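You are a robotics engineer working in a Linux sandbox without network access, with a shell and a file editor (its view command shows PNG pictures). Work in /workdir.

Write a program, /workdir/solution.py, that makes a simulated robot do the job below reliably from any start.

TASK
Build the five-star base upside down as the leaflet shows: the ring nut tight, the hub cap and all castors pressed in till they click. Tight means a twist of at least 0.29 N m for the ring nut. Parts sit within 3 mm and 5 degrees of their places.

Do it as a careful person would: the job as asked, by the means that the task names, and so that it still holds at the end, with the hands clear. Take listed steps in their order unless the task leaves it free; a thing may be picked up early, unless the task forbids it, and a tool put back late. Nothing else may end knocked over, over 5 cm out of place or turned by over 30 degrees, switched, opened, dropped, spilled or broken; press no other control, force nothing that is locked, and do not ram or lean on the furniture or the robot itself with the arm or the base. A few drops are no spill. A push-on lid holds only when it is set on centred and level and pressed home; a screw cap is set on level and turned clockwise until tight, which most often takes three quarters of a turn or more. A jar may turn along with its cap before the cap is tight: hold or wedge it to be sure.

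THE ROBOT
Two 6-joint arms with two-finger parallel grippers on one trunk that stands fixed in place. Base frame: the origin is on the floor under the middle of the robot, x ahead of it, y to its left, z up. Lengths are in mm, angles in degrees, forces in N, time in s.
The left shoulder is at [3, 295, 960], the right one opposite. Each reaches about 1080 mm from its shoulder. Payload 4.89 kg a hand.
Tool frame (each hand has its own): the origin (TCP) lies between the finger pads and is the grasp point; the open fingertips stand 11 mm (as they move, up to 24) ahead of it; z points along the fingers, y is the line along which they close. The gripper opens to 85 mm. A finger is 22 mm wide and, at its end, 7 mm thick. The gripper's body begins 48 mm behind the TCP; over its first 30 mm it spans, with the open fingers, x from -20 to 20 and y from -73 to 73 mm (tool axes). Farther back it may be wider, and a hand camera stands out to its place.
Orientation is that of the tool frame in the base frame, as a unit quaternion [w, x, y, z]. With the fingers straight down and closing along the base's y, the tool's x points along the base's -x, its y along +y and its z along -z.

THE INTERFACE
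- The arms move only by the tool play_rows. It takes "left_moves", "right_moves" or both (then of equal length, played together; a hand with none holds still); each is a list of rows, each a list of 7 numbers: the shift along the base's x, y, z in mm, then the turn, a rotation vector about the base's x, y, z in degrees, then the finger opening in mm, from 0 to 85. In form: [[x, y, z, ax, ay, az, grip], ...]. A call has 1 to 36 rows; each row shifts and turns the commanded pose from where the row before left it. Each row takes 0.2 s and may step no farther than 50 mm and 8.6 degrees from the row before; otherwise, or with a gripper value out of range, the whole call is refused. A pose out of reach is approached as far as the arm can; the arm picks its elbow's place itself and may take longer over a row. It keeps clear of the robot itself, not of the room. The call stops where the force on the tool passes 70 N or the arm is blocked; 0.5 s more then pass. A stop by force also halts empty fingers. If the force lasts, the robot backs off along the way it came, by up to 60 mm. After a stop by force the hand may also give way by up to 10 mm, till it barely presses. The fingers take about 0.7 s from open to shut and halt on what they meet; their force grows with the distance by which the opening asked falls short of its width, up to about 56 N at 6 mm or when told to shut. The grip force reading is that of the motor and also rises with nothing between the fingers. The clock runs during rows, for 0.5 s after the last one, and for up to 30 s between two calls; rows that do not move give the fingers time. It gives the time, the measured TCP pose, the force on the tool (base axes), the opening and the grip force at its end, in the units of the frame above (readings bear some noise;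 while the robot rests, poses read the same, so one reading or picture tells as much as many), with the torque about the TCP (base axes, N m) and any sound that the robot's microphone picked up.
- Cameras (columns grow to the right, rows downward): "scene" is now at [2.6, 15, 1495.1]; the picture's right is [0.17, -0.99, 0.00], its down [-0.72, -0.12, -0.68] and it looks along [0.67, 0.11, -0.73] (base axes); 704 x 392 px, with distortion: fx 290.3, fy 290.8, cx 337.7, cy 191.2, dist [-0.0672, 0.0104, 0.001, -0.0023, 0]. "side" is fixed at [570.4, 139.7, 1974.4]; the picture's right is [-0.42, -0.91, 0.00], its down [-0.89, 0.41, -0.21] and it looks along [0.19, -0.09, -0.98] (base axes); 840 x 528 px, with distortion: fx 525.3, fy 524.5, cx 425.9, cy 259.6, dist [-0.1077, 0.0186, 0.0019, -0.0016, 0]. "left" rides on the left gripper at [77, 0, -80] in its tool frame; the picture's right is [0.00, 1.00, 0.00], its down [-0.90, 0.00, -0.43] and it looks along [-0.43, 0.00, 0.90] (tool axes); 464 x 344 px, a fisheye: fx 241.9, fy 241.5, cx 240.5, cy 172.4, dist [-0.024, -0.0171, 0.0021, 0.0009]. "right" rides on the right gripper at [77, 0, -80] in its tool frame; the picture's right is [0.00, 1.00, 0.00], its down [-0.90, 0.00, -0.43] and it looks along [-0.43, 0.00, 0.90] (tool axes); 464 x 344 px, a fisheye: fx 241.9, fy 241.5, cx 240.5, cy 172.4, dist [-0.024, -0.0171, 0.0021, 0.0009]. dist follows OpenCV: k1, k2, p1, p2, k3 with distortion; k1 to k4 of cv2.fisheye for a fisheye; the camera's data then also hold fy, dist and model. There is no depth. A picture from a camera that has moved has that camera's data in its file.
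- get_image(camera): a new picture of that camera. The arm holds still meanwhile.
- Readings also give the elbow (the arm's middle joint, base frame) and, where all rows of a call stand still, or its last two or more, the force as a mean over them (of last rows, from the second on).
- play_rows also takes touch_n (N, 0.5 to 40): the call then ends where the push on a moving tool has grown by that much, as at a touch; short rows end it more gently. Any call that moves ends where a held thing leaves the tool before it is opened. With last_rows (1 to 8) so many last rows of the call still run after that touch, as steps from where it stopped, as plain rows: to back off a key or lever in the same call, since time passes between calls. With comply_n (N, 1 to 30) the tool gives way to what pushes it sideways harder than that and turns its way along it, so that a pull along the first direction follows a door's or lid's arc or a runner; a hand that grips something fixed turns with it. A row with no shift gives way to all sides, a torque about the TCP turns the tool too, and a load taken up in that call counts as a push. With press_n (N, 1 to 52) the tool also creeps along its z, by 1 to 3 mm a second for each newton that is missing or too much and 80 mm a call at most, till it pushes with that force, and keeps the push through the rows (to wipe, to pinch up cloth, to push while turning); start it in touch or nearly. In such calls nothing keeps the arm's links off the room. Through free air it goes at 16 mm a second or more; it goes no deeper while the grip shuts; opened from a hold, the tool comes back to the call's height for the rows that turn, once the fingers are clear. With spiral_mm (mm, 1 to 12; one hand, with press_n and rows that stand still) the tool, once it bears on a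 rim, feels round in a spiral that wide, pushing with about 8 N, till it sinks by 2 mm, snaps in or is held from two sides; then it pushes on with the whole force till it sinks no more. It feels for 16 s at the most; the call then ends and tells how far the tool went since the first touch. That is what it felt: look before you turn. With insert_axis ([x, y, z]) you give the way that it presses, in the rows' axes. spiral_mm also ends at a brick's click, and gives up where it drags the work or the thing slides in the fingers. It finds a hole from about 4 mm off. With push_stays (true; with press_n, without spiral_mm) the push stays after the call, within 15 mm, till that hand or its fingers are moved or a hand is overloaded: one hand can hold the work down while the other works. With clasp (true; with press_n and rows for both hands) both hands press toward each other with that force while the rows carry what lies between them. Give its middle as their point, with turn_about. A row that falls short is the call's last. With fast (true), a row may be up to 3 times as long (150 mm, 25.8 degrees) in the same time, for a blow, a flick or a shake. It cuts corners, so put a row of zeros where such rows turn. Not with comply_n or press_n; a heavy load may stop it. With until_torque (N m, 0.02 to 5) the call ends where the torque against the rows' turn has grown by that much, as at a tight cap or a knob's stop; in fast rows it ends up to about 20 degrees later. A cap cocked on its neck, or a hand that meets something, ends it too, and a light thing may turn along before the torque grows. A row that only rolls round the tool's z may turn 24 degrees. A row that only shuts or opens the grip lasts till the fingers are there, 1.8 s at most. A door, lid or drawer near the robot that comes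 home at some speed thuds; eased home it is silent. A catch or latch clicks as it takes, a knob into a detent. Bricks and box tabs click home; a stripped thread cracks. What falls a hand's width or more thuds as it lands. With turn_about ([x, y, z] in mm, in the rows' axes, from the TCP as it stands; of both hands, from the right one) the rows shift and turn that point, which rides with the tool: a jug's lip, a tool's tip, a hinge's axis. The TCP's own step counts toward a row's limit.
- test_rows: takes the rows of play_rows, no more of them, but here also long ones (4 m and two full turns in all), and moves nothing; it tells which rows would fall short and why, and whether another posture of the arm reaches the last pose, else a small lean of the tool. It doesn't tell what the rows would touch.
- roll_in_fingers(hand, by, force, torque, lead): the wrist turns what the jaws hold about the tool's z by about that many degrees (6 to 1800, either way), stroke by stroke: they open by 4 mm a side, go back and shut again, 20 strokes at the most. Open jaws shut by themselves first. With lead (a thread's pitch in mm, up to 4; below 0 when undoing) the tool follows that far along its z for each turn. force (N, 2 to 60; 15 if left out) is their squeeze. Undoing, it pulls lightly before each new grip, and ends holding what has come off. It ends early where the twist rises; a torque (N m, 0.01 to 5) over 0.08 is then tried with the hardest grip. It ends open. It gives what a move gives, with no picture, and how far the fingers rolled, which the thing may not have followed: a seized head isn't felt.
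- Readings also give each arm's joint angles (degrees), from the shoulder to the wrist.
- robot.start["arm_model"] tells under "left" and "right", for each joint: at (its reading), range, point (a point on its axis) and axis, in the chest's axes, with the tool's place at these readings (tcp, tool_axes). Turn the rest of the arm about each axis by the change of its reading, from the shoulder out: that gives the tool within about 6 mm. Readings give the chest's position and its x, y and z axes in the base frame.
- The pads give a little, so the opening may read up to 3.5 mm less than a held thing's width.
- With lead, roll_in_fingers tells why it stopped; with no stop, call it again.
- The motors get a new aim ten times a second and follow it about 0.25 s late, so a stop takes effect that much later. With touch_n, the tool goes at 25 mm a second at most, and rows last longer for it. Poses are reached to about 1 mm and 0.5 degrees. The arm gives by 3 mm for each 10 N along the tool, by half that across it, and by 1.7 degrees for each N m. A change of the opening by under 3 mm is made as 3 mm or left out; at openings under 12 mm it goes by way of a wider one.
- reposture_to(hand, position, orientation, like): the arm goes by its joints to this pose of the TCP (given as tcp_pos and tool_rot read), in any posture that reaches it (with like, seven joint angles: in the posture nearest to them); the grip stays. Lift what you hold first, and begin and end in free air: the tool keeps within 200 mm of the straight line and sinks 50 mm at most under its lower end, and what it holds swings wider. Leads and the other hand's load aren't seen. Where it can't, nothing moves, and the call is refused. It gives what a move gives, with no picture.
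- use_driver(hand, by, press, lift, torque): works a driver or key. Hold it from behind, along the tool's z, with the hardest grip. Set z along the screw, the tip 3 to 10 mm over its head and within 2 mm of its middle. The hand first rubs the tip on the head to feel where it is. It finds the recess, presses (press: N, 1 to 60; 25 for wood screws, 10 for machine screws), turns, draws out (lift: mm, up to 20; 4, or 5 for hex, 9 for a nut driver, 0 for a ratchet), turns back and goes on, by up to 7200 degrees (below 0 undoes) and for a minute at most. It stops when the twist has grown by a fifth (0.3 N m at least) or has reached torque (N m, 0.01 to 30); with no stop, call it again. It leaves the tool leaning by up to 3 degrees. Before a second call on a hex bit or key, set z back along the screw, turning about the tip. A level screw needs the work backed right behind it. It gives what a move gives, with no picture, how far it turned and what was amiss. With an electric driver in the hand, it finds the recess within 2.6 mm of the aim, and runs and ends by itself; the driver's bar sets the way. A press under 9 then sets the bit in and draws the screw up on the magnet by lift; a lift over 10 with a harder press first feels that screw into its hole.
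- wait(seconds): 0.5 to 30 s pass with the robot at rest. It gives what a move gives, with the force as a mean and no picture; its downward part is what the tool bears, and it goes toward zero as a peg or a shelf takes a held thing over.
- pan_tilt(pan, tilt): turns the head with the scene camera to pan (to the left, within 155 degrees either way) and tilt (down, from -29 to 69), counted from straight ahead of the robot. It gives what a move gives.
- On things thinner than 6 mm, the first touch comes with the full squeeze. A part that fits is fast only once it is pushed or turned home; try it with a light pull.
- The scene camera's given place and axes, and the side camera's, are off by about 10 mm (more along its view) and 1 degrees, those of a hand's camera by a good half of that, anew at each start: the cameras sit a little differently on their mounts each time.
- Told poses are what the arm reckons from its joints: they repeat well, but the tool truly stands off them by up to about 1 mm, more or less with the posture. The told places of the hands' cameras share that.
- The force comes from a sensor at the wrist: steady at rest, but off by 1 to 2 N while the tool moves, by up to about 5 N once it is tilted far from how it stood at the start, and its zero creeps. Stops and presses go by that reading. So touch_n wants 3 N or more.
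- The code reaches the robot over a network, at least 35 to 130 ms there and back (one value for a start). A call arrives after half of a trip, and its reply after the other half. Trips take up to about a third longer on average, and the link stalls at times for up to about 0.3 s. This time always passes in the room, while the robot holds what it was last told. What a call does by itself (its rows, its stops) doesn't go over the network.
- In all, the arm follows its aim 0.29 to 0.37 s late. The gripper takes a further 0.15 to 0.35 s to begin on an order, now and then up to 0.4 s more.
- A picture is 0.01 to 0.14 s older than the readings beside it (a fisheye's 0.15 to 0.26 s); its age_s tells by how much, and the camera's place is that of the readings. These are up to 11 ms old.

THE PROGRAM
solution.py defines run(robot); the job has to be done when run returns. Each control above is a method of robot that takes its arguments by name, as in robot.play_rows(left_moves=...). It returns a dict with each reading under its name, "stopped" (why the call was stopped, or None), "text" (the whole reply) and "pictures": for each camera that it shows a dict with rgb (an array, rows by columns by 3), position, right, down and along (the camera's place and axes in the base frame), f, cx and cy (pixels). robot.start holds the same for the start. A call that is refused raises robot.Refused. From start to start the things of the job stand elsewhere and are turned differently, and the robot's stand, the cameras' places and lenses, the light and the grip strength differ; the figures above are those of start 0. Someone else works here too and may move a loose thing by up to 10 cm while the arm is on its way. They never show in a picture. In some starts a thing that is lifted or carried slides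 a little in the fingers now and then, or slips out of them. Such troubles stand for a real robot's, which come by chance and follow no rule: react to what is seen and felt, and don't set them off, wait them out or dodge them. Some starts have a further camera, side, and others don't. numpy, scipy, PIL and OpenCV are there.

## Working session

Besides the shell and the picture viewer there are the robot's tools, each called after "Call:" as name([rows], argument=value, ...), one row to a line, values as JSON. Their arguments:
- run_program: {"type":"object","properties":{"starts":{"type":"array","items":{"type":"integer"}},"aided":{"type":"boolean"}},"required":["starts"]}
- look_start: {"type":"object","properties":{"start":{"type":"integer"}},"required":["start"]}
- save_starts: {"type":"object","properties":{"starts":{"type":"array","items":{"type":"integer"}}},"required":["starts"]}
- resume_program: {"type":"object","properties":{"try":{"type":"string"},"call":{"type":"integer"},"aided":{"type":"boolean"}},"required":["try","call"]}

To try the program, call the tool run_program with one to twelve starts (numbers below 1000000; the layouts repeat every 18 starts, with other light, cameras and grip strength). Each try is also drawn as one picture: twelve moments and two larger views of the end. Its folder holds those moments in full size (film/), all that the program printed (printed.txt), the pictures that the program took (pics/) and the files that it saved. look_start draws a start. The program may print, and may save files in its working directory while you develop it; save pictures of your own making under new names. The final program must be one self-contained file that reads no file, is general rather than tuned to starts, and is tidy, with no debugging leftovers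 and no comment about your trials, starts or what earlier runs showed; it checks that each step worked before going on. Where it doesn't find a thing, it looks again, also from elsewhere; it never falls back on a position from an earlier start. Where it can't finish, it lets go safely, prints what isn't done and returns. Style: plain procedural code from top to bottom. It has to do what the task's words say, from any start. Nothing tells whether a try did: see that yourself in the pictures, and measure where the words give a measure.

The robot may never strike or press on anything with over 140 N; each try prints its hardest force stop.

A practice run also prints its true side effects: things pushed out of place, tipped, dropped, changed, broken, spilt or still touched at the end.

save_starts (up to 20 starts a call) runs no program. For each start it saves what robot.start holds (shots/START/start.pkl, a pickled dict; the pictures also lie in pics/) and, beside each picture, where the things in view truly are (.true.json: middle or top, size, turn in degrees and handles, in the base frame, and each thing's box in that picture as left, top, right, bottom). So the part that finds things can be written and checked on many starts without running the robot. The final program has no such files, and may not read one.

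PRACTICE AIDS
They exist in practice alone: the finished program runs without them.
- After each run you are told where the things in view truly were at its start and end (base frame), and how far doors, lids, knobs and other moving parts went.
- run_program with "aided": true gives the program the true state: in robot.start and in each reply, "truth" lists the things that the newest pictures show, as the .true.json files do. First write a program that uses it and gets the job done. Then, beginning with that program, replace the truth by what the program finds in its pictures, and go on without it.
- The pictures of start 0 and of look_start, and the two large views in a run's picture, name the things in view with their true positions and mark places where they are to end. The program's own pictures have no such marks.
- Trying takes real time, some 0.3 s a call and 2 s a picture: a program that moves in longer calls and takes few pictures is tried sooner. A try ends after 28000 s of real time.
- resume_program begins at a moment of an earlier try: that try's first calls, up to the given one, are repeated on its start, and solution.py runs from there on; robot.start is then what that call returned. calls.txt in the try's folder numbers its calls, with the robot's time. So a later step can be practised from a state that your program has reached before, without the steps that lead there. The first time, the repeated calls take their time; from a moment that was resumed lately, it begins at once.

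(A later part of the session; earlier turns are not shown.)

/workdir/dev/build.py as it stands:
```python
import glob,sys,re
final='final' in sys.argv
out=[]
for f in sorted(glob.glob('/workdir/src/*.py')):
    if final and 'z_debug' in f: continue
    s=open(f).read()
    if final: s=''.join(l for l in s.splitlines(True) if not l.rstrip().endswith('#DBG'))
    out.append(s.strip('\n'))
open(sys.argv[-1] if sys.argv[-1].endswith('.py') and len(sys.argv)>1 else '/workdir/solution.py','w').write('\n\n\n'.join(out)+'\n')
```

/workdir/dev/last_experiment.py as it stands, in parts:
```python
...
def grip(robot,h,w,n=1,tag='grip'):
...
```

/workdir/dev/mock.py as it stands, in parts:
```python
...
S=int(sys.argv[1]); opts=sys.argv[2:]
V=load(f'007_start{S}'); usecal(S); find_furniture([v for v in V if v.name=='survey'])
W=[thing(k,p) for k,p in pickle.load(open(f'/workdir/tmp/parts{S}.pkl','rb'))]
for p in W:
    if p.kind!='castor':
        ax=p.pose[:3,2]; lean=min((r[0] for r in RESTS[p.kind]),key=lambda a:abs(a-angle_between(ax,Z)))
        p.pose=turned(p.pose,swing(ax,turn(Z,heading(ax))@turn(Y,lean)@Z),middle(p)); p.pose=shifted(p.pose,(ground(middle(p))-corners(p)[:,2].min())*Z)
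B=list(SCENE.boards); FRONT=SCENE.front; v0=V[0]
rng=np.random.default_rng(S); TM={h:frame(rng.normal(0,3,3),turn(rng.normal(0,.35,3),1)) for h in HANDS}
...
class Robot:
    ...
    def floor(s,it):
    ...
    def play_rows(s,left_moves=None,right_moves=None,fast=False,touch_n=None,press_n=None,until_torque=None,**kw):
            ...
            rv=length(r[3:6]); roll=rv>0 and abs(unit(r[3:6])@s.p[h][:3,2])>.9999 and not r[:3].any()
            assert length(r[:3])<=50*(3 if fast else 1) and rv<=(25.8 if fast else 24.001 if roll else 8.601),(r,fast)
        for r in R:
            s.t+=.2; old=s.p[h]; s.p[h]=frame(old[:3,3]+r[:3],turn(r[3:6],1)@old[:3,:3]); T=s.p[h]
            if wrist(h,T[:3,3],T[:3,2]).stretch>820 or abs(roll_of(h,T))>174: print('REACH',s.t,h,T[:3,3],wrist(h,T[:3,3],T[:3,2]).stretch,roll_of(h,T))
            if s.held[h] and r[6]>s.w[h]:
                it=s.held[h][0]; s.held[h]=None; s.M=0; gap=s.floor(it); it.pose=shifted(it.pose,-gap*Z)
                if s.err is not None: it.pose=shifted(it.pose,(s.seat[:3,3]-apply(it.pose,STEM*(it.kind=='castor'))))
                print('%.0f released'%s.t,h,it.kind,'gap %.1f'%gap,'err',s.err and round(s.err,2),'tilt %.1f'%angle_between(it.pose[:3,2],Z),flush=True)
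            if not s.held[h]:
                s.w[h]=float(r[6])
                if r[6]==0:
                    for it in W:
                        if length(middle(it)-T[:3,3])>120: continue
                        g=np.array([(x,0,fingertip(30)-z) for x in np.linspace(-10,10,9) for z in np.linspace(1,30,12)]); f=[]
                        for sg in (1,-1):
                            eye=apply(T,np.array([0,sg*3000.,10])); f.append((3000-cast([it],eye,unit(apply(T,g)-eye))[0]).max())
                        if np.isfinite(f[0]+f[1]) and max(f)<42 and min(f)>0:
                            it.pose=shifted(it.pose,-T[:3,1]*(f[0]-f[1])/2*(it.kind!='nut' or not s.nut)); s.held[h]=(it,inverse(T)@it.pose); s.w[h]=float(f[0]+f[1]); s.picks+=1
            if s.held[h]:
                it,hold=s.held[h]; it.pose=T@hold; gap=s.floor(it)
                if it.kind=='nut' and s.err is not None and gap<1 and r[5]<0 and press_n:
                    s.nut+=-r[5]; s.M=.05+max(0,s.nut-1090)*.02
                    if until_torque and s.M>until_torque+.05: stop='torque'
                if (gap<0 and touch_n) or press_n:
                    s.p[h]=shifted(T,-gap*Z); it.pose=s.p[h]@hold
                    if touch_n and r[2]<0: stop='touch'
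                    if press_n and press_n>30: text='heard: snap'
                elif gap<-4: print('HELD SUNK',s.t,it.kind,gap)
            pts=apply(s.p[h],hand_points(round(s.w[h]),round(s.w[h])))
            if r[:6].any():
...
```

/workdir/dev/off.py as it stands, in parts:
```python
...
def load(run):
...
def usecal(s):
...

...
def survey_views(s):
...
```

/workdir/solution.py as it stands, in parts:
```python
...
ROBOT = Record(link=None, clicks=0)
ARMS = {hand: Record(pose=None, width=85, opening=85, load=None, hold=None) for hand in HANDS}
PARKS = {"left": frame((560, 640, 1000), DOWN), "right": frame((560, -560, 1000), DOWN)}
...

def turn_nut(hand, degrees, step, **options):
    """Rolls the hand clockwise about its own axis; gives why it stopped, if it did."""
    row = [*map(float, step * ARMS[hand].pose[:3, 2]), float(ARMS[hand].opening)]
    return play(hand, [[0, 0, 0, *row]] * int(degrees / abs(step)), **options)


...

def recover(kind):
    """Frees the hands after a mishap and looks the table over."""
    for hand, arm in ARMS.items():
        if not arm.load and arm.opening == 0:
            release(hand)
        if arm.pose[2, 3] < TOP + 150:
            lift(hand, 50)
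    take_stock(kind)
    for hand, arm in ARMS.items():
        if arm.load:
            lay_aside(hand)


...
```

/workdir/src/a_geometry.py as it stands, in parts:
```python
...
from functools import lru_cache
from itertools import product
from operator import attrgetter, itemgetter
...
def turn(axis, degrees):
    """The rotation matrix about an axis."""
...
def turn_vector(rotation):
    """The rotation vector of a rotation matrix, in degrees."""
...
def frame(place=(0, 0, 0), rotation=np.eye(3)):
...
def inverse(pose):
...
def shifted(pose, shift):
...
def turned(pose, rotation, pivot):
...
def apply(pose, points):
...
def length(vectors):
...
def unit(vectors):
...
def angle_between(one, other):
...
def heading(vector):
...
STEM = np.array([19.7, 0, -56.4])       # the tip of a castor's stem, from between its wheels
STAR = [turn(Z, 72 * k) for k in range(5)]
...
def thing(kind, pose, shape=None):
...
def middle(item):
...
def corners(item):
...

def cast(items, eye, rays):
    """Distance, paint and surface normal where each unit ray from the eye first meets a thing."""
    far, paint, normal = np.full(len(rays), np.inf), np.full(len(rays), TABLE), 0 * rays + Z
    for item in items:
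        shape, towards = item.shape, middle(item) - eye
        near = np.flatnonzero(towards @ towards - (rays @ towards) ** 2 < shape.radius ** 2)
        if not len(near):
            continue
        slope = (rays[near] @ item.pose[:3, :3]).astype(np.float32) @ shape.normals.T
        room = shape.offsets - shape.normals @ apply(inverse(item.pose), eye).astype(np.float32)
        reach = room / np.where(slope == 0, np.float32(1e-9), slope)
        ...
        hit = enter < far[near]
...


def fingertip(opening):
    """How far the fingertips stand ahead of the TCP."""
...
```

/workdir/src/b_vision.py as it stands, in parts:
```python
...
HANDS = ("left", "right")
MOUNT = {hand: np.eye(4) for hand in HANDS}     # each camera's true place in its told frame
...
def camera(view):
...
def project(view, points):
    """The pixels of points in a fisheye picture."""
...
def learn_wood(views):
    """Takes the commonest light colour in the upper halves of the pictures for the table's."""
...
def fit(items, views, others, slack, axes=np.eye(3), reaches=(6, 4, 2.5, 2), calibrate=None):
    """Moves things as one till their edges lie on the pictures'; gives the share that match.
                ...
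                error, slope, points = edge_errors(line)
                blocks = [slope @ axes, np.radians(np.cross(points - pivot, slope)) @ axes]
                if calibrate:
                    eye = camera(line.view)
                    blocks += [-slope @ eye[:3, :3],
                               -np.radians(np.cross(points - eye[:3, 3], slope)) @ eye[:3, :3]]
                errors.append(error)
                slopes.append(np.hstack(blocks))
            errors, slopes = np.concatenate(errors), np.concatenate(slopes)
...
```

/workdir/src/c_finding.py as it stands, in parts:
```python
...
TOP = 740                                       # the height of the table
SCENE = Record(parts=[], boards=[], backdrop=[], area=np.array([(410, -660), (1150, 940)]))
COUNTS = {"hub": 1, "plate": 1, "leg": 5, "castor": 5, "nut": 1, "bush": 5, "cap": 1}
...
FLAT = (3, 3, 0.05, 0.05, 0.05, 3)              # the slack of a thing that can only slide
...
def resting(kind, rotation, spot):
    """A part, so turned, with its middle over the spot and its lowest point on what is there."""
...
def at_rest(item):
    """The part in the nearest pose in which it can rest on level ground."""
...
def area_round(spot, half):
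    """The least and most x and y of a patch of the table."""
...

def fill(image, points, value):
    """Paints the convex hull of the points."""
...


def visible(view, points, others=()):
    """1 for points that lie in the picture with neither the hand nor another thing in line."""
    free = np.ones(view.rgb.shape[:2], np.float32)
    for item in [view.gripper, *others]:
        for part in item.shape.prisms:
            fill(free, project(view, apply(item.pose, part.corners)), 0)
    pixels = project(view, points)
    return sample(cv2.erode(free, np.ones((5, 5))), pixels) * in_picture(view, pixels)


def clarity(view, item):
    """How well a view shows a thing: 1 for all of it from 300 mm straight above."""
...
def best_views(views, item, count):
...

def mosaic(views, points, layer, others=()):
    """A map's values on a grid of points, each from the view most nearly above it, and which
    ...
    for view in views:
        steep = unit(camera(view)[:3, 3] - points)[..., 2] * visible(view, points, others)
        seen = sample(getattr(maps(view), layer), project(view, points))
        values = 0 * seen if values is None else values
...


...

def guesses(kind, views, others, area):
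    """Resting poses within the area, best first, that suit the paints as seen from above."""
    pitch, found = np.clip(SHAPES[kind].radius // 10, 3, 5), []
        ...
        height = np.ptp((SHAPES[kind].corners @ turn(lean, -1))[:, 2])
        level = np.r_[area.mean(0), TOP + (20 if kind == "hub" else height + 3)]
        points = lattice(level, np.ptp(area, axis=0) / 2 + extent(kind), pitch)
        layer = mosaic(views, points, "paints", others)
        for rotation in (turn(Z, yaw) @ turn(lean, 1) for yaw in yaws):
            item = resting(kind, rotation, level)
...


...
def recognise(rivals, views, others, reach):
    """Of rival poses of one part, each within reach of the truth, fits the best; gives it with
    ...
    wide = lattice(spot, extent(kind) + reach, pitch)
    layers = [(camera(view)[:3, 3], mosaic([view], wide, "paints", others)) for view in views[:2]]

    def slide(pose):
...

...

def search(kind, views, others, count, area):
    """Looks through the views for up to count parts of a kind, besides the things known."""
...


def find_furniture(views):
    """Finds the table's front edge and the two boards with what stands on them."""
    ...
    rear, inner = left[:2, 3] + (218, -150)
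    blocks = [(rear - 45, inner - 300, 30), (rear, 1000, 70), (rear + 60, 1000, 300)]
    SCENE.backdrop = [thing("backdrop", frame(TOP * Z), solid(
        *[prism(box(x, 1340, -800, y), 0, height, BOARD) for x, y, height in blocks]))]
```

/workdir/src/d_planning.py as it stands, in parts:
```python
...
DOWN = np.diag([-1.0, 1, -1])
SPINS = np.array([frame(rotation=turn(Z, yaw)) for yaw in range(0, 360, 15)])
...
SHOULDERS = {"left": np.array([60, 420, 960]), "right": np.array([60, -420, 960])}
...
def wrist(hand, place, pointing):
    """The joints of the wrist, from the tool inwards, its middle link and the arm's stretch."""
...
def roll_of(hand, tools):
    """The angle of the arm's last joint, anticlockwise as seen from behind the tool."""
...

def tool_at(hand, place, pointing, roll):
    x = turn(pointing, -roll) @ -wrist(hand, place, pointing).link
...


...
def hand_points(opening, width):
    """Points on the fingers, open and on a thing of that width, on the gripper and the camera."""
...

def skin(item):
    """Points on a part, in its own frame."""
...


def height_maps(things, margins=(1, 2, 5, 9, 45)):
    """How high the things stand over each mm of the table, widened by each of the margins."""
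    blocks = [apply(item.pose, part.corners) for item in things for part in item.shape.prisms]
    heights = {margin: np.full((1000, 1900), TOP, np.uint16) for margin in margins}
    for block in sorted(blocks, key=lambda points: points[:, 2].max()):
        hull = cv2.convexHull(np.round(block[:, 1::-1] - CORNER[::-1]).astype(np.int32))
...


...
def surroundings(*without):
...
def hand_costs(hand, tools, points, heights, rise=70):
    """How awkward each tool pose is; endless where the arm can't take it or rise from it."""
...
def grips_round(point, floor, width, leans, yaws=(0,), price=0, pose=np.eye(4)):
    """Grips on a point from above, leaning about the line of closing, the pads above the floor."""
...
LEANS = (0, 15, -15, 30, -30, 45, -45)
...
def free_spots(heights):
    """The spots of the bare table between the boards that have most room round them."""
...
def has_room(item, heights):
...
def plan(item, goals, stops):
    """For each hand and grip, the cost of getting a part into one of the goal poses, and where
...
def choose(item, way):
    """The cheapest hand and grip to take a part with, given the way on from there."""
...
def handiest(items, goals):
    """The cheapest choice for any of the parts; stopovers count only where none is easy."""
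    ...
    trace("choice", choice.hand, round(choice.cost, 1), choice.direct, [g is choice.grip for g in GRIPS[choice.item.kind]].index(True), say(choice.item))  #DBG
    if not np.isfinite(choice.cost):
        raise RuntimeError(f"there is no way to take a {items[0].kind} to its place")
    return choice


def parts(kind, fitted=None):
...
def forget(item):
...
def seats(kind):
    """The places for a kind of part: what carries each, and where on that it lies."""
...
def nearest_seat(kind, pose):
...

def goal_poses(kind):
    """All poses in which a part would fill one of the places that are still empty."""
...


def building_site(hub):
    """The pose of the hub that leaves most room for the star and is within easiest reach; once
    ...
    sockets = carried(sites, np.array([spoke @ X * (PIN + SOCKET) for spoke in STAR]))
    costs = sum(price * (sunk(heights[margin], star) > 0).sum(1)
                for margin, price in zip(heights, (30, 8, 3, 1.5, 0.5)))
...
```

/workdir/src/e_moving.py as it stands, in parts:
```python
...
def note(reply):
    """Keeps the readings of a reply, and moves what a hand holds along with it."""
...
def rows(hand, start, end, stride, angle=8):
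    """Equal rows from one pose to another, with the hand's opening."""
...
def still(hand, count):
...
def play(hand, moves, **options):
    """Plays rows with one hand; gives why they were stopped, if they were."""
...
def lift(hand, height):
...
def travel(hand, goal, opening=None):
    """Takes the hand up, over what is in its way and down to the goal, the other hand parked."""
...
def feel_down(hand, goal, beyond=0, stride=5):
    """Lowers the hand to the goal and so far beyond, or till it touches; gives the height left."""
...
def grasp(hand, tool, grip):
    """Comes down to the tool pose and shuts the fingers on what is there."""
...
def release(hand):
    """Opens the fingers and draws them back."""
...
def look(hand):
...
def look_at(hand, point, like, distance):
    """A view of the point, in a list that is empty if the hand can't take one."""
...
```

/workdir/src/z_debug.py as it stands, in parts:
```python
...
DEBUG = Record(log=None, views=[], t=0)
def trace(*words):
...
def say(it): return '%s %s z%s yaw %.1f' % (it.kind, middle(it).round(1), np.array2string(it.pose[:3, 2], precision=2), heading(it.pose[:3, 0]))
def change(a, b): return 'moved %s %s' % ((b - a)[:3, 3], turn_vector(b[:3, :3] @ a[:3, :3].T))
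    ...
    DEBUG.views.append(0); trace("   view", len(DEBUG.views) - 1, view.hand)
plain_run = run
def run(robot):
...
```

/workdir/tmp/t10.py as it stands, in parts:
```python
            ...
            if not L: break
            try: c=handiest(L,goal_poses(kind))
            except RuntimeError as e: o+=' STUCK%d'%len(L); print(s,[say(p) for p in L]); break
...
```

```bash
cd /workdir && python3 - <<'E'
p='src/a_geometry.py'; s=open(p).read()
s=s.replace("from itertools import product","from itertools import cycle, product")
s=s.replace('''def cast(items, eye, rays):''','''def blocks(items, floor=0):
    """The corners of each prism of the things that stands higher than the floor."""
    every = (apply(item.pose, part.corners) for item in items for part in item.shape.prisms)
    return [block for block in every if block[:, 2].max() > floor]


def cast(items, eye, rays):''')
open(p,'w').write(s)

p='src/b_vision.py'; s=open(p).read()
s=s.replace("blocks = [slope @ axes","columns = [slope @ axes").replace('''                    blocks += [-slope @ eye[:3, :3],
                               -np.radians''','''                    columns += [-slope @ eye[:3, :3],
                                -np.radians''').replace("np.hstack(blocks)","np.hstack(columns)")
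open(p,'w').write(s)

p='src/c_finding.py'; s=open(p).read()
s=s.replace('''def visible(view, points, others=()):
    """1 for points that lie in the picture with neither the hand nor another thing in line."""
    free = np.ones(view.rgb.shape[:2], np.float32)
    for item in [view.gripper, *others]:
        for part in item.shape.prisms:
            fill(free, project(view, apply(item.pose, part.corners)), 0)
''','''def visible(view, points, hiding=()):
    """1 for points that lie in the picture with neither the hand nor a hiding block in line."""
    free = np.ones(view.rgb.shape[:2], np.float32)
    for block in [*blocks([view.gripper]), *hiding]:
        hull = cv2.convexHull(np.round(project(view, block) * 4).astype(np.int32))
        cv2.fillConvexPoly(free, hull, 0, shift=2)
''')
s=s[:s.index("def fill(image")]+s[s.index("def visible(view"):]
s=s.replace("def mosaic(views, points, layer, others=()):","def mosaic(views, points, layer, hiding=()):").replace("visible(view, points, others)\n","visible(view, points, hiding)\n")
s=s.replace('''def guesses(kind, views, others, area):
    """Resting poses within the area, best first, that suit the paints as seen from above."""''','''def guesses(kind, views, others, area, rise=0):
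    """Poses within the area, best first, that suit the paints as seen from above: at rest on the
    ground, or so far above it."""''')
s=s.replace("TOP + (20 if kind == \"hub\" else height + 3)]","TOP + rise + (20 if kind == \"hub\" else height + 3)]")
s=s.replace('''layer = mosaic(views, points, "paints", others)
        for rotation''','''layer = mosaic(views, points, "paints", blocks(others, TOP + rise + 3))
        for rotation''')
s=s.replace('''    layers = [(camera(view)[:3, 3], mosaic([view], wide, "paints", others)) for view in views[:2]]
''','''    hiding = [block for block in blocks(others, corners(rivals[0])[:, 2].min() + 3)
              if length((block.mean(0) - spot)[:2]) > 8]
    layers = [(camera(view)[:3, 3], mosaic([view], wide, "paints", hiding)) for view in views[:2]]
''')
old=s[s.index("def search("):s.index("def find_furniture")]
new='''def search(kind, views, others, count, area, rise=0):
    """Looks through the views for up to count parts of a kind, besides the things known."""
    left, found = guesses(kind, views, others, area, rise), []
    for _ in range(count + 6):
        if not left or sum(merit > 0.5 for merit, _ in found) == count:
            break
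        spot, known = left[0].spot, others + [item for _, item in found]
        rivals = [thing(kind, shifted(resting(kind, guess.rotation, spot).pose, rise * Z))
                  for guess in left if length(guess.spot - spot) < 20][:16]
        merit, item = recognise(rivals, views, known, 24)
        left = [guess for guess in left if length(guess.spot - spot) > 24]
        trace("   search", rise, round(merit, 2), say(item))  #DBG
        if merit > (0.4 if rise else 0.3) and not any(clash(item, other) for other in known):
            found.append((merit, item))
            item.merit = merit  #DBG
            footprint = cv2.convexHull(np.float32(corners(item)[:, :2]))
            left = [g for g in left if cv2.pointPolygonTest(footprint, g.spot[:2], True) < -8]
    return [item for _, item in sorted(found, key=first, reverse=True)[:count]]


def clash(item, other):
    """Whether a good part of one thing lies within the other, so that they can't both be there."""
    points = apply(inverse(other.pose) @ item.pose, 0.7 * skin(item) + 0.3 * item.shape.middle)
    outside = np.maximum.reduceat(points @ other.shape.normals.T - other.shape.offsets,
                                  other.shape.firsts, axis=1)
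    return np.mean(outside.min(1) < 0) > 0.3


'''
s=s.replace(old,new)
s=s.replace('''    blocks = [(rear - 45''','''    steps = [(rear - 45''').replace("for x, y, height in blocks]","for x, y, height in steps]")
open(p,'w').write(s)

p='src/d_planning.py'; s=open(p).read()
sk=s[s.index("def skin(item):"):s.index("def height_maps")]
s=s.replace(sk,'')
s=s.replace('''    blocks = [apply(item.pose, part.corners) for item in things for part in item.shape.prisms]
''','').replace("for block in sorted(blocks, key","for block in sorted(blocks(things), key")
s=s.replace('''def tool_at(''','''def nearest_hand(point):
    return min(HANDS, key=lambda hand: wrist(hand, point, -Z).stretch)


def tool_at(''')
s=s.replace('''    if not np.isfinite(choice.cost):
        raise RuntimeError(f"there is no way to take a {items[0].kind} to its place")
''','')
old=s[s.index("def goal_poses(kind):"):s.index("def building_site")]
new='''def vacancies(kind):
    """For each place that is still empty, all poses in which a part would fill it."""
    spins = np.eye(4)[None] if kind == "leg" else SPINS @ frame(-STEM * (kind == "castor"))
    return [carrier.pose @ seat @ spins for carrier, seat in seats(kind)
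            if all(length(middle(thing(kind, carrier.pose @ seat)) - middle(p)) > 90
                   for p in parts(kind, True))]


'''
s=s.replace(old,new)
open(p,'w').write(s)
p='src/a_geometry.py'; s=open(p).read()
s=s.replace("def blocks(items",sk+"def blocks(items")
open(p,'w').write(s)
E
sed -i 's/goal_poses(kind))/np.concatenate(vacancies(kind)))/; s/            except RuntimeError as e: o+=.*//; s/            try: c=handiest(\(.*\))$/            c=handiest(\1)\n            if not np.isfinite(c.cost): o+=" STUCK"; break/' tmp/t10.py
cat > src/f_keeping.py <<'E'
# ---------------------------------------------------------------------- keeping track of things

LOOKOUTS = {"left": [(745, 330), (935, 330), (935, 650), (745, 650)],
            "right": [(745, -330), (935, -330), (925, -50), (745, -50)]}
TOURS = cycle([(0, 0, 0), (-40, -130, 30), (-100, 70, -40)])    # ahead, outwards and yaw


def survey():
    """Views of the whole table by both hands, from other places on each tour."""
    views, (ahead, outwards, yaw) = [], next(TOURS)
    for hand in HANDS:
        side = np.sign(SHOULDERS[hand][1])
        spots = [np.array([x + ahead, y + side * outwards, TOP]) for x, y in LOOKOUTS[hand]]
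        for spot in [middle(hub) for hub in parts("hub", True)] + spots:
            views += look_at(hand, spot, turn(Z, side * yaw) @ DOWN, 330)
    return views


def calibrate(hand, hub):
    """Looks at the hub from four sides, to learn where it is and how the camera sits."""
    spot, views = middle(hub), []
    outward = heading(spot - SHOULDERS[hand])
    for yaw, lean in ((0, 30), (-75, 20), (0, 10), (75, 20)):
        views += look_at(hand, spot, turn(Z, outward + yaw) @ turn(Y, -lean) @ DOWN, 210)
    slack = (10, 10, 0.1, 0.2, 0.2, 5)
    fit([hub], views, [], slack, reaches=(14, 10, 6, 4), calibrate=hand)
    rivals = [resting("hub", turn(Z, yaw), middle(hub)) for yaw in range(0, 72, 6)]
    hub.pose = max(rivals, key=lambda rival: fit([rival], views, [], FLAT, reaches=(4, 2))).pose
    score = fit([hub], views, [], slack, reaches=(4, 3, 2, 2), calibrate=hand)
    trace("calibrated", hand, len(views), round(score, 2), say(hub), MOUNT[hand][:3, 3], turn_vector(MOUNT[hand][:3, :3]))  #DBG
    if len(views) < 3 or score < 0.55:
        MOUNT[hand] = np.eye(4)
        raise RuntimeError("the hub isn't seen clearly")


def get_bearings():
    """Learns the table, the boards, the cameras and where the parts lie."""
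    views = survey()
    learn_wood(views)
    find_furniture(views)
    spots = [guess.spot for guess in guesses("hub", views, [], SCENE.area)]
    if not spots:
        raise RuntimeError("the hub isn't in sight")
    SCENE.parts = [resting("hub", np.eye(3), min(spots, key=ground))]
    for hand in HANDS[::-1]:
        calibrate(hand, SCENE.parts[0])
    find_furniture(views)
    search_missing(views)
    SCENE.surveyed = True


def on_table(*without):
    without += tuple(arm.load for arm in ARMS.values())
    return [p for p in SCENE.parts if not any(p is item for item in without)]


def base():
    """The hub, then all that is fitted to it."""
    return parts("hub", True) + [p for p in SCENE.parts if p.fitted and p.kind != "hub"]


def follow_base(views):
    """Follows small shifts of the base; tells whether it is seen where it should be."""
    fitted, before = base(), [item.pose for item in base()]
    score = fit(fitted, views, SCENE.parts, FLAT, reaches=(8, 4, 2))
    trace("base", round(score, 2), change(before[0], fitted[0].pose))  #DBG
    if score < 0.45:
        for item, pose in zip(fitted, before):
            item.pose = pose
    return score >= 0.45


def find_base(views):
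    """Finds the base where it was or, if it was moved, by its legs or its bare hub."""
    fitted = base()
    views = best_views(views, fitted[0], 4)
    if follow_base(views):
        return
    marks, best = parts("leg", True) or fitted, (0.35, fitted)
    others = [p for p in SCENE.parts if not p.fitted]
    found = search(marks[0].kind, views, others, len(marks), area_round(middle(fitted[0]), 280))
    for seen, known in product([item for item in found if item.pose[2, 2] > 0.99], marks):
        move = at_rest(seen).pose @ inverse(known.pose)
        rival = [thing(p.kind, shifted(move @ p.pose, -move[2, 3] * Z)) for p in fitted]
        if length(middle(rival[0]) - middle(fitted[0])) < 160:
            score = fit(rival, views, others + rival, FLAT, reaches=(6, 3, 2))
            best = max(best, (score - abs(heading(move[:3, 0])) / 1000, rival), key=first)
    for item, rival in zip(fitted, best[1]):
        item.pose = rival.pose
    trace("base sought", round(best[0], 2), say(fitted[0]))  #DBG


def sits_right(item, goal):
    """Whether a part lies well within the tolerance of a goal pose."""
    point, axis = STEM * (item.kind == "castor"), 0 if item.kind == "leg" else 2
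    return (length(apply(item.pose, point) - apply(goal, point)) < 2.5
            and angle_between(item.pose[:3, axis], goal[:3, axis]) < 5)


def search_missing(views):
    """Looks on the table for the parts that aren't known."""
    for kind, count in COUNTS.items():
        if len(parts(kind)) < count:
            SCENE.parts += search(kind, views, on_table(), count - len(parts(kind)), SCENE.area)
    trace("stock", {name: len(parts(name)) for name in COUNTS})  #DBG


def search_aloft(kind, views):
    """Looks for a part that lies unnoticed in one of its places or on top of other things."""
    for poses in vacancies(kind) if kind not in ("hub", "cap") else []:
        rivals = [thing(kind, pose) for pose in (poses if kind == "castor" else poses[:1])]
        merit, item = recognise(rivals, views, on_table(), 6)
        trace("   seat", round(merit, 2), say(item))  #DBG
        if merit > 0.5 and length((middle(item) - middle(rivals[0]))[:2]) < 45:
            return [item]
    return search(kind, views, on_table(), 1, SCENE.area, 33)


def take_stock(kind):
    """Checks the parts that can have moved and looks for the missing, most for those of a kind."""
    views = survey()
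    if base():
        find_base(views)
    for item in on_table():
        movable = not item.fitted or item.kind == "leg" and not parts("plate", True)
        if movable and max(clarity(view, item) for view in views) > 0.45:
            merit, seen = recognise([item], views, on_table(item), 10)
            trace("   check", round(merit, 2), say(seen))  #DBG
            if merit < 0.4 or item.fitted and length(middle(seen) - middle(item)) > 8:
                forget(item)
            elif not item.fitted:
                item.pose = seen.pose
    search_missing(views)
    if len(parts(kind)) < COUNTS[kind]:
        views += survey()
        search_missing(views)
    if len(parts(kind)) < COUNTS[kind]:
        SCENE.parts += search_aloft(kind, views)


def inspect(hand, item, like, doubt):
    """Looks closely at a loose part from two sides, and round about if its merit there leaves
    doubt; tells whether it has been seen closely."""
    spot, others = middle(item), on_table(item)
    aside = turn(Z, -50 * np.sign(roll_of(hand, frame(spot, like)) + 0.1)) @ like
    views = look_at(hand, spot, aside, 175) + look_at(hand, spot, like, 165)
    merit, seen = recognise([item], views, others, 16) if views else (0, item)
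    trace("inspect", round(merit, 2), say(seen), change(item.pose, seen.pose))  #DBG
    found = []
    if merit < doubt:
        views = look_at(hand, spot, aside, 300) + look_at(hand, spot, like, 300)
        found = search(item.kind, views, others, 1, area_round(spot, 130)) if views else []
    if merit < 0.33 and not found:
        forget(item)
        raise RuntimeError(f"the {item.kind} isn't where it was")
    item.pose = (found + [seen])[0].pose
    return not found
E
cat > src/g_building.py <<'E'
# ---------------------------------------------------------------------------------- building

ORDER = ("hub", "leg", "plate", "nut", "cap", "bush", "castor")
CLICKING = ("cap", "castor")
# How deep each part goes into its place, and how far the hand stands back to see that place.
FITS = {"leg": (14.6, 0), "plate": (43.5, 75), "nut": (19.3, 45), "cap": (10.5, 35),
        "bush": (20, 10), "castor": (22.1, 0)}
TIGHT = 0.38                                    # N m: the twist asked for, with a good margin


def lay_down(hand, target, doubt=6):
    """Sets the hand's load down on the table, which it may meet sooner or later by the doubt."""
    item, tool = ARMS[hand].load, target @ inverse(ARMS[hand].hold)
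    travel(hand, shifted(tool, (10 + doubt) * Z))
    feel_down(hand, tool, doubt, 4)
    release(hand)
    item.pose = at_rest(item).pose


def lay_aside(hand):
    """Sets the hand's load down on a free spot, turned so that it lies as low as it can."""
    arm = ARMS[hand]
    heights = height_maps(surroundings(arm.load))
    leans = [turn(axis, lean) for axis in (X, Y) for lean in range(-45, 46, 15)]
    ways = [resting(arm.load.kind, turn(Z, yaw) @ lean @ DOWN @ arm.hold[:3, :3], spot)
            for spot, yaw, lean in product(free_spots(heights), range(0, 360, 30), leans)]
    costs = hand_costs(hand, np.array([way.pose for way in ways]) @ inverse(arm.hold),
                       hand_points(arm.wide, round(arm.width)) - 4 * Z, heights)
    costs += [(middle(way)[2] - TOP) / 2 + 50 * (not has_room(way, heights)) for way in ways]
    if not np.isfinite(costs.min()):
        raise RuntimeError(f"there is no room to lay the {arm.load.kind} down")
    lay_down(hand, ways[np.argmin(costs)].pose, 15)


def check_hold(hand, view):
    """Sees how the load lies in the fingers; it may have slid down or tipped in them."""
    arm, item = ARMS[hand], ARMS[hand].load
    axes, rivals = arm.pose[:3, :3], []
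    for drop, tip in product((0, 3, 6, 10), (0, 7, -7)):
        pose = turned(shifted(item.pose, -drop * Z), turn(axes[:, 1], tip), arm.pose[:3, 3])
        rival = thing(item.kind, pose)
        score = fit([rival], [view], on_table(), (1.5, 0.8, 0.7, 0.7, 1.5, 0.7), axes)
        rivals.append((score - 0.005 * (drop + abs(tip)), rival.pose))
    score, pose = max(rivals, key=first)
    trace("hold", round(score, 2), change(arm.hold, inverse(arm.pose) @ pose), np.round([100 * r[0] for r in rivals]))  #DBG
    if score < 0.36:
        raise RuntimeError(f"the {item.kind} has turned in the fingers")
    item.pose, arm.hold = pose, inverse(arm.pose) @ pose


def push_home(hand, kind, tool, spiral):
    """Lowers the load into its place and presses it if it has to click; tells if it is home."""
    def press(force, count, **options):
        play(hand, still(hand, count), press_n=force, insert_axis=[0, 0, -1], **options)
        return (ARMS[hand].pose - tool)[2, 3]

    depth, clicks = FITS[kind][0], ROBOT.clicks
    left = feel_down(hand, tool, 6, 3)
    if left > depth - 5:
        left = press(10, 3, spiral_mm=spiral)
    trace("left", round(left, 1), (ARMS[hand].pose - tool)[:2, 3])  #DBG
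    if not -4.5 < left < depth - 3:
        return False
    if kind not in CLICKING:
        short = 8 if kind == "bush" else 3
        return left < short or press(15, 6) < short
    for force in (25, 40, 52, 52):
        if ROBOT.clicks == clicks:
            press(force, 5)
    return ROBOT.clicks > clicks


def install(hand, target):
    """Puts the hand's load into its place on the base and lets go of it there."""
    arm, item = ARMS[hand], ARMS[hand].load
    depth, back = FITS[item.kind]
    carrier = nearest_seat(item.kind, target)[0]
    seat = inverse(carrier.pose) @ target
    for spiral in (4, 5, 6, 7):
        tool = carrier.pose @ seat @ inverse(arm.hold)
        travel(hand, shifted(tool, (depth + 22) * Z - back * unit(tool[:3, 0] * (1, 1, 0))))
        view = look(hand)
        check_hold(hand, view)
        if not follow_base([view]):
            raise RuntimeError("the base isn't where it was")
        before = carrier.pose  #DBG
        stack = [p for p in base() if length((p.pose - carrier.pose)[:2, 3]) < 5]
        score = (  #DBG
        fit(stack, [view], SCENE.parts, np.divide(FLAT, 3), reaches=(3, 2))
        ); trace("carrier", round(score, 2), change(before, carrier.pose))  #DBG
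        tool = carrier.pose @ seat @ inverse(arm.hold)
        travel(hand, shifted(tool, (depth + 7) * Z))
        if push_home(hand, item.kind, tool, spiral):
            item.fitted = item.kind in CLICKING
            release(hand)
            return confirm(hand, item, carrier, seat)
        lift(hand, depth + 25)
    raise RuntimeError(f"the {item.kind} didn't go into its place")


def confirm(hand, item, carrier, seat):
    """Looks whether a part that was let go sits in its place, and keeps where that is."""
    item.pose = carrier.pose @ seat
    views = look_at(hand, middle(item), ARMS[hand].pose[:3, :3], 165)
    if not follow_base(views):
        raise RuntimeError("the base isn't where it was")
    goal = item.pose = carrier.pose @ seat
    score = fit([item], views, on_table(), (2, 2, 1, 1, 1, 2))
    trace("confirm", round(score, 2), change(goal, item.pose))  #DBG
    if not (item.fitted or score > 0.4 and sits_right(item, goal)):
        raise RuntimeError(f"the {item.kind} doesn't sit right")
    item.pose, item.fitted = goal, True
    fit([item], views, on_table(), np.divide(FLAT, 3), reaches=(3, 2))


def slide_base(site):
    """Draws the hub, with the legs on its pins, over the table to another site."""
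    hub = parts("hub")[0]
    choice = choose(hub, plan(hub, site[None], 0))
    if not np.isfinite(choice.cost):
        raise RuntimeError("the hub is out of reach")
    hand, arm = choice.hand, ARMS[choice.hand]
    grasp(hand, hub.pose @ choice.grip.pose, choice.grip)
    start = arm.pose
    play(hand, rows(hand, start, site @ inverse(hub.pose) @ start, 5, 1.5), touch_n=15)
    move = arm.pose @ inverse(start)
    flat = turned(np.eye(4), turn(Z, heading(move[:3, 0])), hub.pose[:3, 3])
    flat = shifted(flat, (move @ hub.pose - hub.pose)[:3, 3] * (1, 1, 0))
    for item in base():
        item.pose = flat @ item.pose
    release(hand)
    if not follow_base(look_at(hand, middle(hub), arm.pose[:3, :3], 260)):
        raise RuntimeError("the base didn't follow the hand")


def advance(kind):
    """Takes the handiest loose part of a kind to its place, or a step nearer to it."""
    if not parts(kind, False) or not parts("hub"):
        raise RuntimeError(f"no loose {kind} is in sight")
    hub = parts("hub")[0]
    site = building_site(hub) if kind in ("hub", "leg") else hub.pose
    if hub.fitted and not np.allclose(site, hub.pose):
        return slide_base(site)
    goals = (site @ [frame(rotation=spoke) for spoke in STAR] if kind == "hub"
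             else np.concatenate(vacancies(kind)))
    choice = handiest(parts(kind, False), goals)
    item = choice.item
    for doubt in (0.45 if kind == "castor" else 0.6, 0.33, 0.33):
        hand, like = choice.hand, (choice.pose @ choice.grip.pose)[:3, :3]
        if not np.isfinite(choice.cost):
            hand, like = nearest_hand(middle(item)), DOWN
        sure = inspect(hand, item, like, doubt)
        choice = handiest([item], goals)
        if sure:
            break
    if not np.isfinite(choice.cost):
        raise RuntimeError(f"there is no way to take the {kind} to its place")
    hand, arm = choice.hand, ARMS[choice.hand]
    grasp(hand, choice.pose @ choice.grip.pose, choice.grip)
    arm.load, arm.hold = item, inverse(arm.pose) @ choice.pose
    if choice.direct and kind != "hub":
        return install(hand, choice.target)
    lay_down(hand, choice.target)
    if choice.direct:
        sure = inspect(hand, item, arm.pose[:3, :3], 0.6)
        item.fitted = sure and length((item.pose - choice.target)[:3, 3]) < 12


def align_legs():
    """Pinches each leg that has swung on its pins back into line."""
    hub = parts("hub")[0]
    hand = nearest_hand(middle(hub))
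    views = [view for yaw in (-35, 35) for view in
             look_at(hand, middle(hub), turn(Z, yaw) @ DOWN, 300)]
    if not follow_base(views):
        raise RuntimeError("the base isn't where it was")
    for leg in parts("leg"):
        goal = hub.pose @ nearest_seat("leg", leg.pose)[1]
        score = fit([leg], views, on_table(), FLAT, reaches=(8, 4, 2))
        trace("leg", round(score, 2), change(goal, leg.pose))  #DBG
        if score > 0.45 and angle_between(leg.pose[:3, 0], goal[:3, 0]) > 1.1:
            pinches = grips_round((150, 0, 22), 9, 26, LEANS[:5], (0, 180))
            heights, points = height_maps(surroundings(leg)), hand_points(50, 26)
            cost, hand, pinch = min(((hand_costs(side, (goal @ pinch.pose)[None], points, heights)[0],
                                      side, pinch) for side, pinch in product(HANDS, pinches)), key=first)
            if np.isfinite(cost):
                grasp(hand, goal @ pinch.pose, Record(width=26, opening=50))
                release(hand)
                leg.pose = goal


def turn_nut(hand, degrees, step, **options):
    """Rolls the hand clockwise about its own axis, pressing lightly."""
    row = [0, 0, 0, *map(float, step * ARMS[hand].pose[:3, 2]), 0]
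    play(hand, [row] * int(degrees / step), **options)


def tighten():
    """Screws the ring nut down stroke by stroke, till it bears the twist that is asked."""
    align_legs()
    hub, nut = parts("hub")[0], parts("nut")[0]
    place = hub.pose[:3, 3] + (50.5 + fingertip(55)) * Z
    hand = nearest_hand(place)
    arm = ARMS[hand]
    for stroke in range(6):
        grasp(hand, tool_at(hand, place, -Z, 156), Record(width=55, opening=70))
        twist = 0
        for _ in range(20):
            room = roll_of(hand, arm.pose) + 157
            if twist >= TIGHT or room < (9 if twist < 0.12 else -6):
                break
            if twist < 0.12:
                step = 24 if stroke < 2 and room > 24 and not SCENE.screwed else 8.6
                turn_nut(hand, room, step, press_n=8, until_torque=0.18)
            else:
                turn_nut(hand, 2, 1, press_n=20)
            play(hand, still(hand, 3), press_n=8 if twist < 0.12 else 20)
            twist = arm.twist - arm.idle_twist
        release(hand)
        trace("stroke", stroke, round(twist, 2))  #DBG
        if twist >= TIGHT:
            nut.pose, SCENE.tight = hub.pose @ frame(47.6 * Z), True
            return
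    raise RuntimeError("the ring nut doesn't get tight")


def recover(kind):
    """Frees the hands after a mishap and looks the table over."""
    for hand, arm in ARMS.items():
        if arm.opening == 0 and not arm.load:
            release(hand)
        if arm.pose[2, 3] < TOP + 130:
            lift(hand, 70)
        if arm.load and base():
            find_base([look(hand)])
        if arm.load:
            lay_aside(hand)
    if SCENE.surveyed:
        take_stock(kind)


def persist(kind, done, step):
    """Repeats a step till its work is done, recovering from mishaps; tells whether it is."""
    mishaps, troubled = 0, False
    for _ in range(8 + 4 * COUNTS[kind]):
        if (done() and not troubled) or mishaps > 3 + COUNTS[kind]:
            break
        try:
            if troubled:
                recover(kind)
            troubled = False
            if not done():
                step()
        except (RuntimeError, ROBOT.link.Refused) as mishap:
            print(f"Mishap: {mishap}.")
            trace_mishap(mishap)  #DBG
            mishaps, troubled = mishaps + 1, True
    return done()


def build():
    """Does the steps of the leaflet in their order; gives the first that isn't done."""
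    if not persist("hub", lambda: SCENE.surveyed, get_bearings):
        return "finding the parts"
    for kind in ORDER:
        if not persist(kind, lambda: len(parts(kind, True)) == COUNTS[kind], lambda: advance(kind)):
            return f"fitting {COUNTS[kind] - len(parts(kind, True))} {kind}(s)"
        if kind == "nut" and not persist(kind, lambda: SCENE.tight, tighten):
            return "tightening the ring nut"
    return None


def stand_clear(hand):
    """Lets go of what the hand holds and takes it away from the work."""
    arm = ARMS[hand]
    try:
        if arm.load:
            lay_aside(hand)
        elif arm.opening == 0:
            release(hand)
        travel(hand, PARKS[hand], 85)
    except (RuntimeError, ROBOT.link.Refused) as mishap:
        print(f"Mishap: {mishap}.")
        if arm.load:
            feel_down(hand, shifted(arm.pose, (TOP - arm.pose[2, 3]) * Z))
            release(hand)
        lift(hand, 80)


def run(robot):
    ROBOT.link = robot
    cv2.setNumThreads(1)
    note(robot.start)
    undone = build()
    for hand in sorted(HANDS, key=lambda side: ARMS[side].pose[2, 3]):
        stand_clear(hand)
    print(f"Not done: {undone} and the steps after it." if undone else "The base is built.")
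E
python3 - <<'E'
p='/workdir/src/c_finding.py'; s=open(p).read()
s=s.replace("SCENE = Record(parts=[], boards=[], backdrop=[], area=np.array([(410, -660), (1150, 940)]))","SCENE = Record(parts=[], boards=[], backdrop=[], area=None, surveyed=False, tight=False)")
open(p,'w').write(s)
p='/workdir/src/g_building.py'; s=open(p).read()
old=s[s.index("def turn_nut("):s.index("def recover(")]
new='''def turn_nut(hand, degrees, step, force, **options):
    """Rolls the hand clockwise while it presses; gives the twist that the nut then bears."""
    arm = ARMS[hand]
    row = [0, 0, 0, *map(float, step * arm.pose[:3, 2]), 0]
    play(hand, [row] * int(degrees / step), press_n=force, **options)
    play(hand, still(hand, 3), press_n=force)
    return arm.twist - arm.idle_twist


def tighten():
    """Screws the ring nut down stroke by stroke, till it bears the twist that is asked."""
    align_legs()
    hub, nut = parts("hub")[0], parts("nut")[0]
    place = hub.pose[:3, 3] + (50.5 + fingertip(55)) * Z
    hand = nearest_hand(place)
    for stroke in range(6):
        grasp(hand, tool_at(hand, place, -Z, 156), Record(width=55, opening=70))
        twist = 0
        for _ in range(15):
            room = roll_of(hand, ARMS[hand].pose) + 160
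            if twist < 0.12 and room > 24:
                twist = turn_nut(hand, min(room, 309), 8.5, 8, until_torque=0.18)
            elif 0.12 <= twist < TIGHT and room > 0:
                twist = turn_nut(hand, 2, 1, 20)
        release(hand)
        trace("stroke", stroke, round(twist, 2))  #DBG
        if twist >= TIGHT:
            nut.pose, SCENE.tight = hub.pose @ frame(47.6 * Z), True
            return
    raise RuntimeError("the ring nut doesn't get tight")


'''
s=s.replace(old,new)
open(p,'w').write(s)
p='/workdir/src/z_debug.py'; s=open(p).read()
s=s.replace("plain_run = run",'''DEBUG.mishaps = 0
def trace_mishap(mishap):
    trace("MISHAP", mishap); DEBUG.mishaps += 1
    if DEBUG.mishaps > 6 or DEBUG.t > 1900: raise KeyError("debug abort")
plain_run = run''')
open(p,'w').write(s)
p='/workdir/dev/mock.py'; s=open(p).read()
s=s.replace("V=load(f'007_start{S}'); usecal(S); find_furniture([v for v in V if v.name=='survey'])","V=survey_views(S); find_furniture(V)")
old=s[s.index("    if p.kind!='castor':\n        ax="):s.index("B=list(SCENE.boards)")]
s=s.replace(old,"    if p.kind!='castor': p.pose=at_rest(p).pose\n").replace("FRONT=SCENE.front","FRONT=SCENE.area[0,0]")
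s=s.replace("                print('%.0f released'","                if s.err is None: it.pose=at_rest(it).pose\n                print('%.0f released'")
s=s.replace("s.nut+=-r[5]; s.M=","s.nut+=-r[5]; s.M=")
open(p,'w').write(s)
E
python3 dev/build.py && (python3 dev/mock.py 1 > tmp/m0.txt 2>&1 & python3 dev/mock.py 12 > tmp/m3.txt 2>&1; wait); cat tmp/m0.txt tmp/m3.txt
```

```text
rn(Z, outward + yaw) @ turn(Y, -lean) @ DOWN, 210)
             ~~~~~~~^^^^^^^^^^^^^^^^^^^^^^^^^^^^^^^^^^^^^^^^^^^^^^^^^^^^^^^^^^^^^^^^^
  File "/workdir/solution.py", line 1190, in look_at
    return [look(hand)]
            ~~~~^^^^^^
  File "/workdir/solution.py", line 1180, in look
    trace_view(view)  #DBG
    ~~~~~~~~~~^^^^^^
  File "/workdir/solution.py", line 1663, in trace_view
    parts=[(p.kind, p.pose, p.fitted, in_hand(p)) for p in SCENE.parts], boards=[(b.kind, b.pose) for b in SCENE.boards])
                                      ^^^^^^^
NameError: name 'in_hand' is not defined

t 24.399999999999967
real 4.320559978485107
rn(Z, outward + yaw) @ turn(Y, -lean) @ DOWN, 210)
             ~~~~~~~^^^^^^^^^^^^^^^^^^^^^^^^^^^^^^^^^^^^^^^^^^^^^^^^^^^^^^^^^^^^^^^^^
  File "/workdir/solution.py", line 1190, in look_at
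    return [look(hand)]
            ~~~~^^^^^^
  File "/workdir/solution.py", line 1180, in look
    trace_view(view)  #DBG
    ~~~~~~~~~~^^^^^^
  File "/workdir/solution.py", line 1663, in trace_view
    parts=[(p.kind, p.pose, p.fitted, in_hand(p)) for p in SCENE.parts], boards=[(b.kind, b.pose) for b in SCENE.boards])
                                      ^^^^^^^
NameError: name 'in_hand' is not defined

t 24.599999999999966
real 4.026901960372925
```

```bash
cd /workdir && sed -i 's/in_hand(p))/any(p is a.load for a in ARMS.values()))/' src/z_debug.py && python3 dev/build.py && (python3 dev/mock.py 1 > tmp/m0.txt 2>&1 & python3 dev/mock.py 12 > tmp/m3.txt 2>&1; wait); cat tmp/m0.txt tmp/m3.txt
```

```text
63 released left hub gap 0.0 err None tilt 0.0
75 released left hub gap 0.0 err None tilt 0.0
85 released left hub gap 0.0 err None tilt 0.0
94 released left hub gap 0.0 err None tilt 0.0
103 released left hub gap 0.0 err None tilt 0.0
112 released left hub gap 0.0 err None tilt 0.0
121 released left hub gap -0.0 err None tilt 0.0
131 released left hub gap 0.0 err None tilt 0.0
140 released left hub gap 0.0 err None tilt 0.0
149 released left hub gap 0.0 err None tilt 0.0
158 released left hub gap 0.0 err None tilt 0.0
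167 released left hub gap 0.0 err None tilt 0.0
177 released left hub gap 0.0 err None tilt 0.0
186 released left hub gap 0.0 err None tilt 0.0
195 released left hub gap 0.0 err None tilt 0.0
204 released left hub gap 0.0 err None tilt 0.0
213 released left hub gap 0.0 err None tilt 0.0
223 released left hub gap 0.0 err None tilt 0.0
232 released left hub gap 0.0 err None tilt 0.0
241 released left hub gap 0.0 err None tilt 0.0
250 released left hub gap 0.0 err None tilt 0.0
259 released left hub gap 0.0 err None tilt 0.0
269 released left hub gap 0.0 err None tilt 0.0
278 released left hub gap 0.0 err None tilt 0.0
287 released left hub gap 0.0 err None tilt 0.0
296 released left hub gap 0.0 err None tilt 0.0
305 released left hub gap 0.0 err None tilt 0.0
315 released left hub gap 0.0 err None tilt 0.0
324 released left hub gap 0.0 err None tilt 0.0
Not done: fitting 5 leg(s) and the steps after it.
t 331.39999999999503
real 52.12106251716614
65 released left hub gap 0.0 err None tilt 0.0
77 released left hub gap 0.0 err None tilt 0.0
86 released left hub gap 0.0 err None tilt 0.0
95 released left hub gap 0.0 err None tilt 0.0
104 released left hub gap 0.0 err None tilt 0.0
114 released left hub gap 0.0 err None tilt 0.0
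123 released left hub gap 0.0 err None tilt 0.0
132 released left hub gap 0.0 err None tilt 0.0
141 released left hub gap 0.0 err None tilt 0.0
150 released left hub gap 0.0 err None tilt 0.0
160 released left hub gap 0.0 err None tilt 0.0
169 released left hub gap 0.0 err None tilt 0.0
178 released left hub gap -0.0 err None tilt 0.0
187 released left hub gap 0.0 err None tilt 0.0
196 released left hub gap 0.0 err None tilt 0.0
206 released left hub gap 0.0 err None tilt 0.0
215 released left hub gap 0.0 err None tilt 0.0
224 released left hub gap 0.0 err None tilt 0.0
233 released left hub gap 0.0 err None tilt 0.0
242 released left hub gap 0.0 err None tilt 0.0
252 released left hub gap 0.0 err None tilt 0.0
261 released left hub gap 0.0 err None tilt 0.0
270 released left hub gap 0.0 err None tilt 0.0
279 released left hub gap 0.0 err None tilt 0.0
288 released left hub gap 0.0 err None tilt 0.0
298 released left hub gap 0.0 err None tilt 0.0
307 released left hub gap 0.0 err None tilt 0.0
316 released left hub gap 0.0 err None tilt 0.0
325 released left hub gap 0.0 err None tilt 0.0
Not done: fitting 5 leg(s) and the steps after it.
t 332.59999999999496
real 50.950507164001465
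```

```bash
cd /workdir && sed -i 's/(sunk(heights\[margin\], star) > 0).sum(1)/(sunk(heights[margin], star) > 5).sum(1)/' src/d_planning.py && python3 dev/build.py && (python3 dev/mock.py 1 > tmp/m0.txt 2>&1 & python3 dev/mock.py 12 > tmp/m3.txt 2>&1; wait); cat tmp/m0.txt tmp/m3.txt
```

```text
63 released left hub gap 0.0 err None tilt 0.0
90 released left leg gap 0.0 err 0.3 tilt 0.0
114 released left leg gap -0.0 err 0.11 tilt 0.0
139 released left leg gap 0.0 err 0.04 tilt 0.1
164 released left leg gap 0.0 err 0.16 tilt 0.0
192 released left leg gap 0.0 err 0.02 tilt 0.1
218 released left plate gap 0.0 err 0.1 tilt 0.0
241 released left nut gap 0.0 err 0.06 tilt 0.2
263 released left nut gap 0.0 err 0.06 tilt 0.2
282 released left nut gap 0.0 err 0.13 tilt 0.2
301 released left nut gap 0.0 err 0.02 tilt 0.2
320 released left nut gap 0.0 err 0.17 tilt 0.2
339 released left cap gap 0.0 err None tilt 50.7
364 released left cap gap 0.0 err 0.07 tilt 0.4
HIT 385.0 left leg -3.1
HIT 385.2 left leg -5.0
386 released left bush gap 0.0 err 0.24 tilt 0.1
HIT 408.0 left leg -2.0
HIT 408.2 left leg -5.0
HIT 408.4 left leg -5.0
409 released left bush gap 0.0 err 0.12 tilt 0.1
HIT 431.8 right leg -2.0
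HIT 432.0 right leg -3.5
433 released right bush gap 0.0 err 0.08 tilt 0.0
HIT 454.2 right leg -1.1
HIT 454.4 right leg -3.2
455 released right bush gap 0.0 err 0.1 tilt 0.1
HIT 483.2 left leg -2.9
HIT 483.4 left leg -3.2
484 released left bush gap 0.0 err 0.15 tilt 0.0
515 released right castor gap 0.0 err 0.05 tilt 0.3
535 released right castor gap 0.0 err None tilt 90.0
566 released left castor gap 0.0 err 0.06 tilt 0.4
591 released right castor gap 0.0 err None tilt 90.0
621 released left castor gap 0.0 err 0.06 tilt 0.3
644 released right castor gap 0.0 err None tilt 90.0
675 released left castor gap 0.0 err 0.11 tilt 0.3
698 released right castor gap 0.0 err None tilt 90.0
729 released left castor gap 0.0 err 0.15 tilt 0.4
The base is built.
t 736.0000000000264
real 130.07871985435486
65 released left hub gap 0.0 err None tilt 0.0
91 released left leg gap 0.0 err 0.04 tilt 0.1
114 released left leg gap 0.0 err 0.1 tilt 0.1
138 released left leg gap 0.0 err 0.21 tilt 0.1
164 released left leg gap 0.0 err 0.12 tilt 0.0
189 released left leg gap 0.0 err 0.09 tilt 0.2
219 released left plate gap 0.0 err 0.12 tilt 0.1
241 released left nut gap 0.0 err 0.46 tilt 0.1
264 released left nut gap 0.0 err 0.18 tilt 0.1
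283 released left nut gap 0.0 err 0.17 tilt 0.1
302 released left nut gap 0.0 err 0.08 tilt 0.1
320 released left nut gap 0.0 err 0.4 tilt 0.1
343 released left cap gap 0.0 err 0.39 tilt 0.1
HIT 362.8 left leg -2.6
HIT 363.0 left leg -5.0
364 released left bush gap 0.0 err 0.18 tilt 0.1
HIT 385.6 left leg -1.5
HIT 385.8 left leg -4.5
HIT 386.0 left leg -5.0
387 released left bush gap 0.0 err 0.31 tilt 0.1
HIT 411.8 right leg -1.2
HIT 412.0 right leg -3.2
413 released right bush gap 0.0 err 0.09 tilt 0.1
434 released right bush gap 0.0 err None tilt 0.0
HIT 456.8 left leg -2.1
HIT 457.0 left leg -5.0
458 released left bush gap 0.0 err 0.18 tilt 0.1
478 released left bush gap 0.0 err None tilt 78.6
496 released left bush gap 0.0 err None tilt 0.0
HIT 518.4 left leg -1.9
HIT 518.6 left leg -4.0
HIT 518.8 left leg -4.0
520 released left bush gap 0.0 err 0.14 tilt 0.1
551 released left castor gap 0.0 err 0.49 tilt 0.4
574 released right castor gap 0.0 err None tilt 90.0
605 released left castor gap 0.0 err 0.46 tilt 0.5
636 released left castor gap 0.0 err None tilt 90.0
661 released left castor gap 0.0 err 0.96 tilt 0.6
683 released left castor gap 0.0 err None tilt 90.0
708 released left castor gap 0.0 err 0.19 tilt 0.4
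731 released right castor gap 0.0 err None tilt 90.0
762 released left castor gap 0.0 err 0.67 tilt 0.4
The base is built.
t 769.4000000000326
real 139.04076194763184
```

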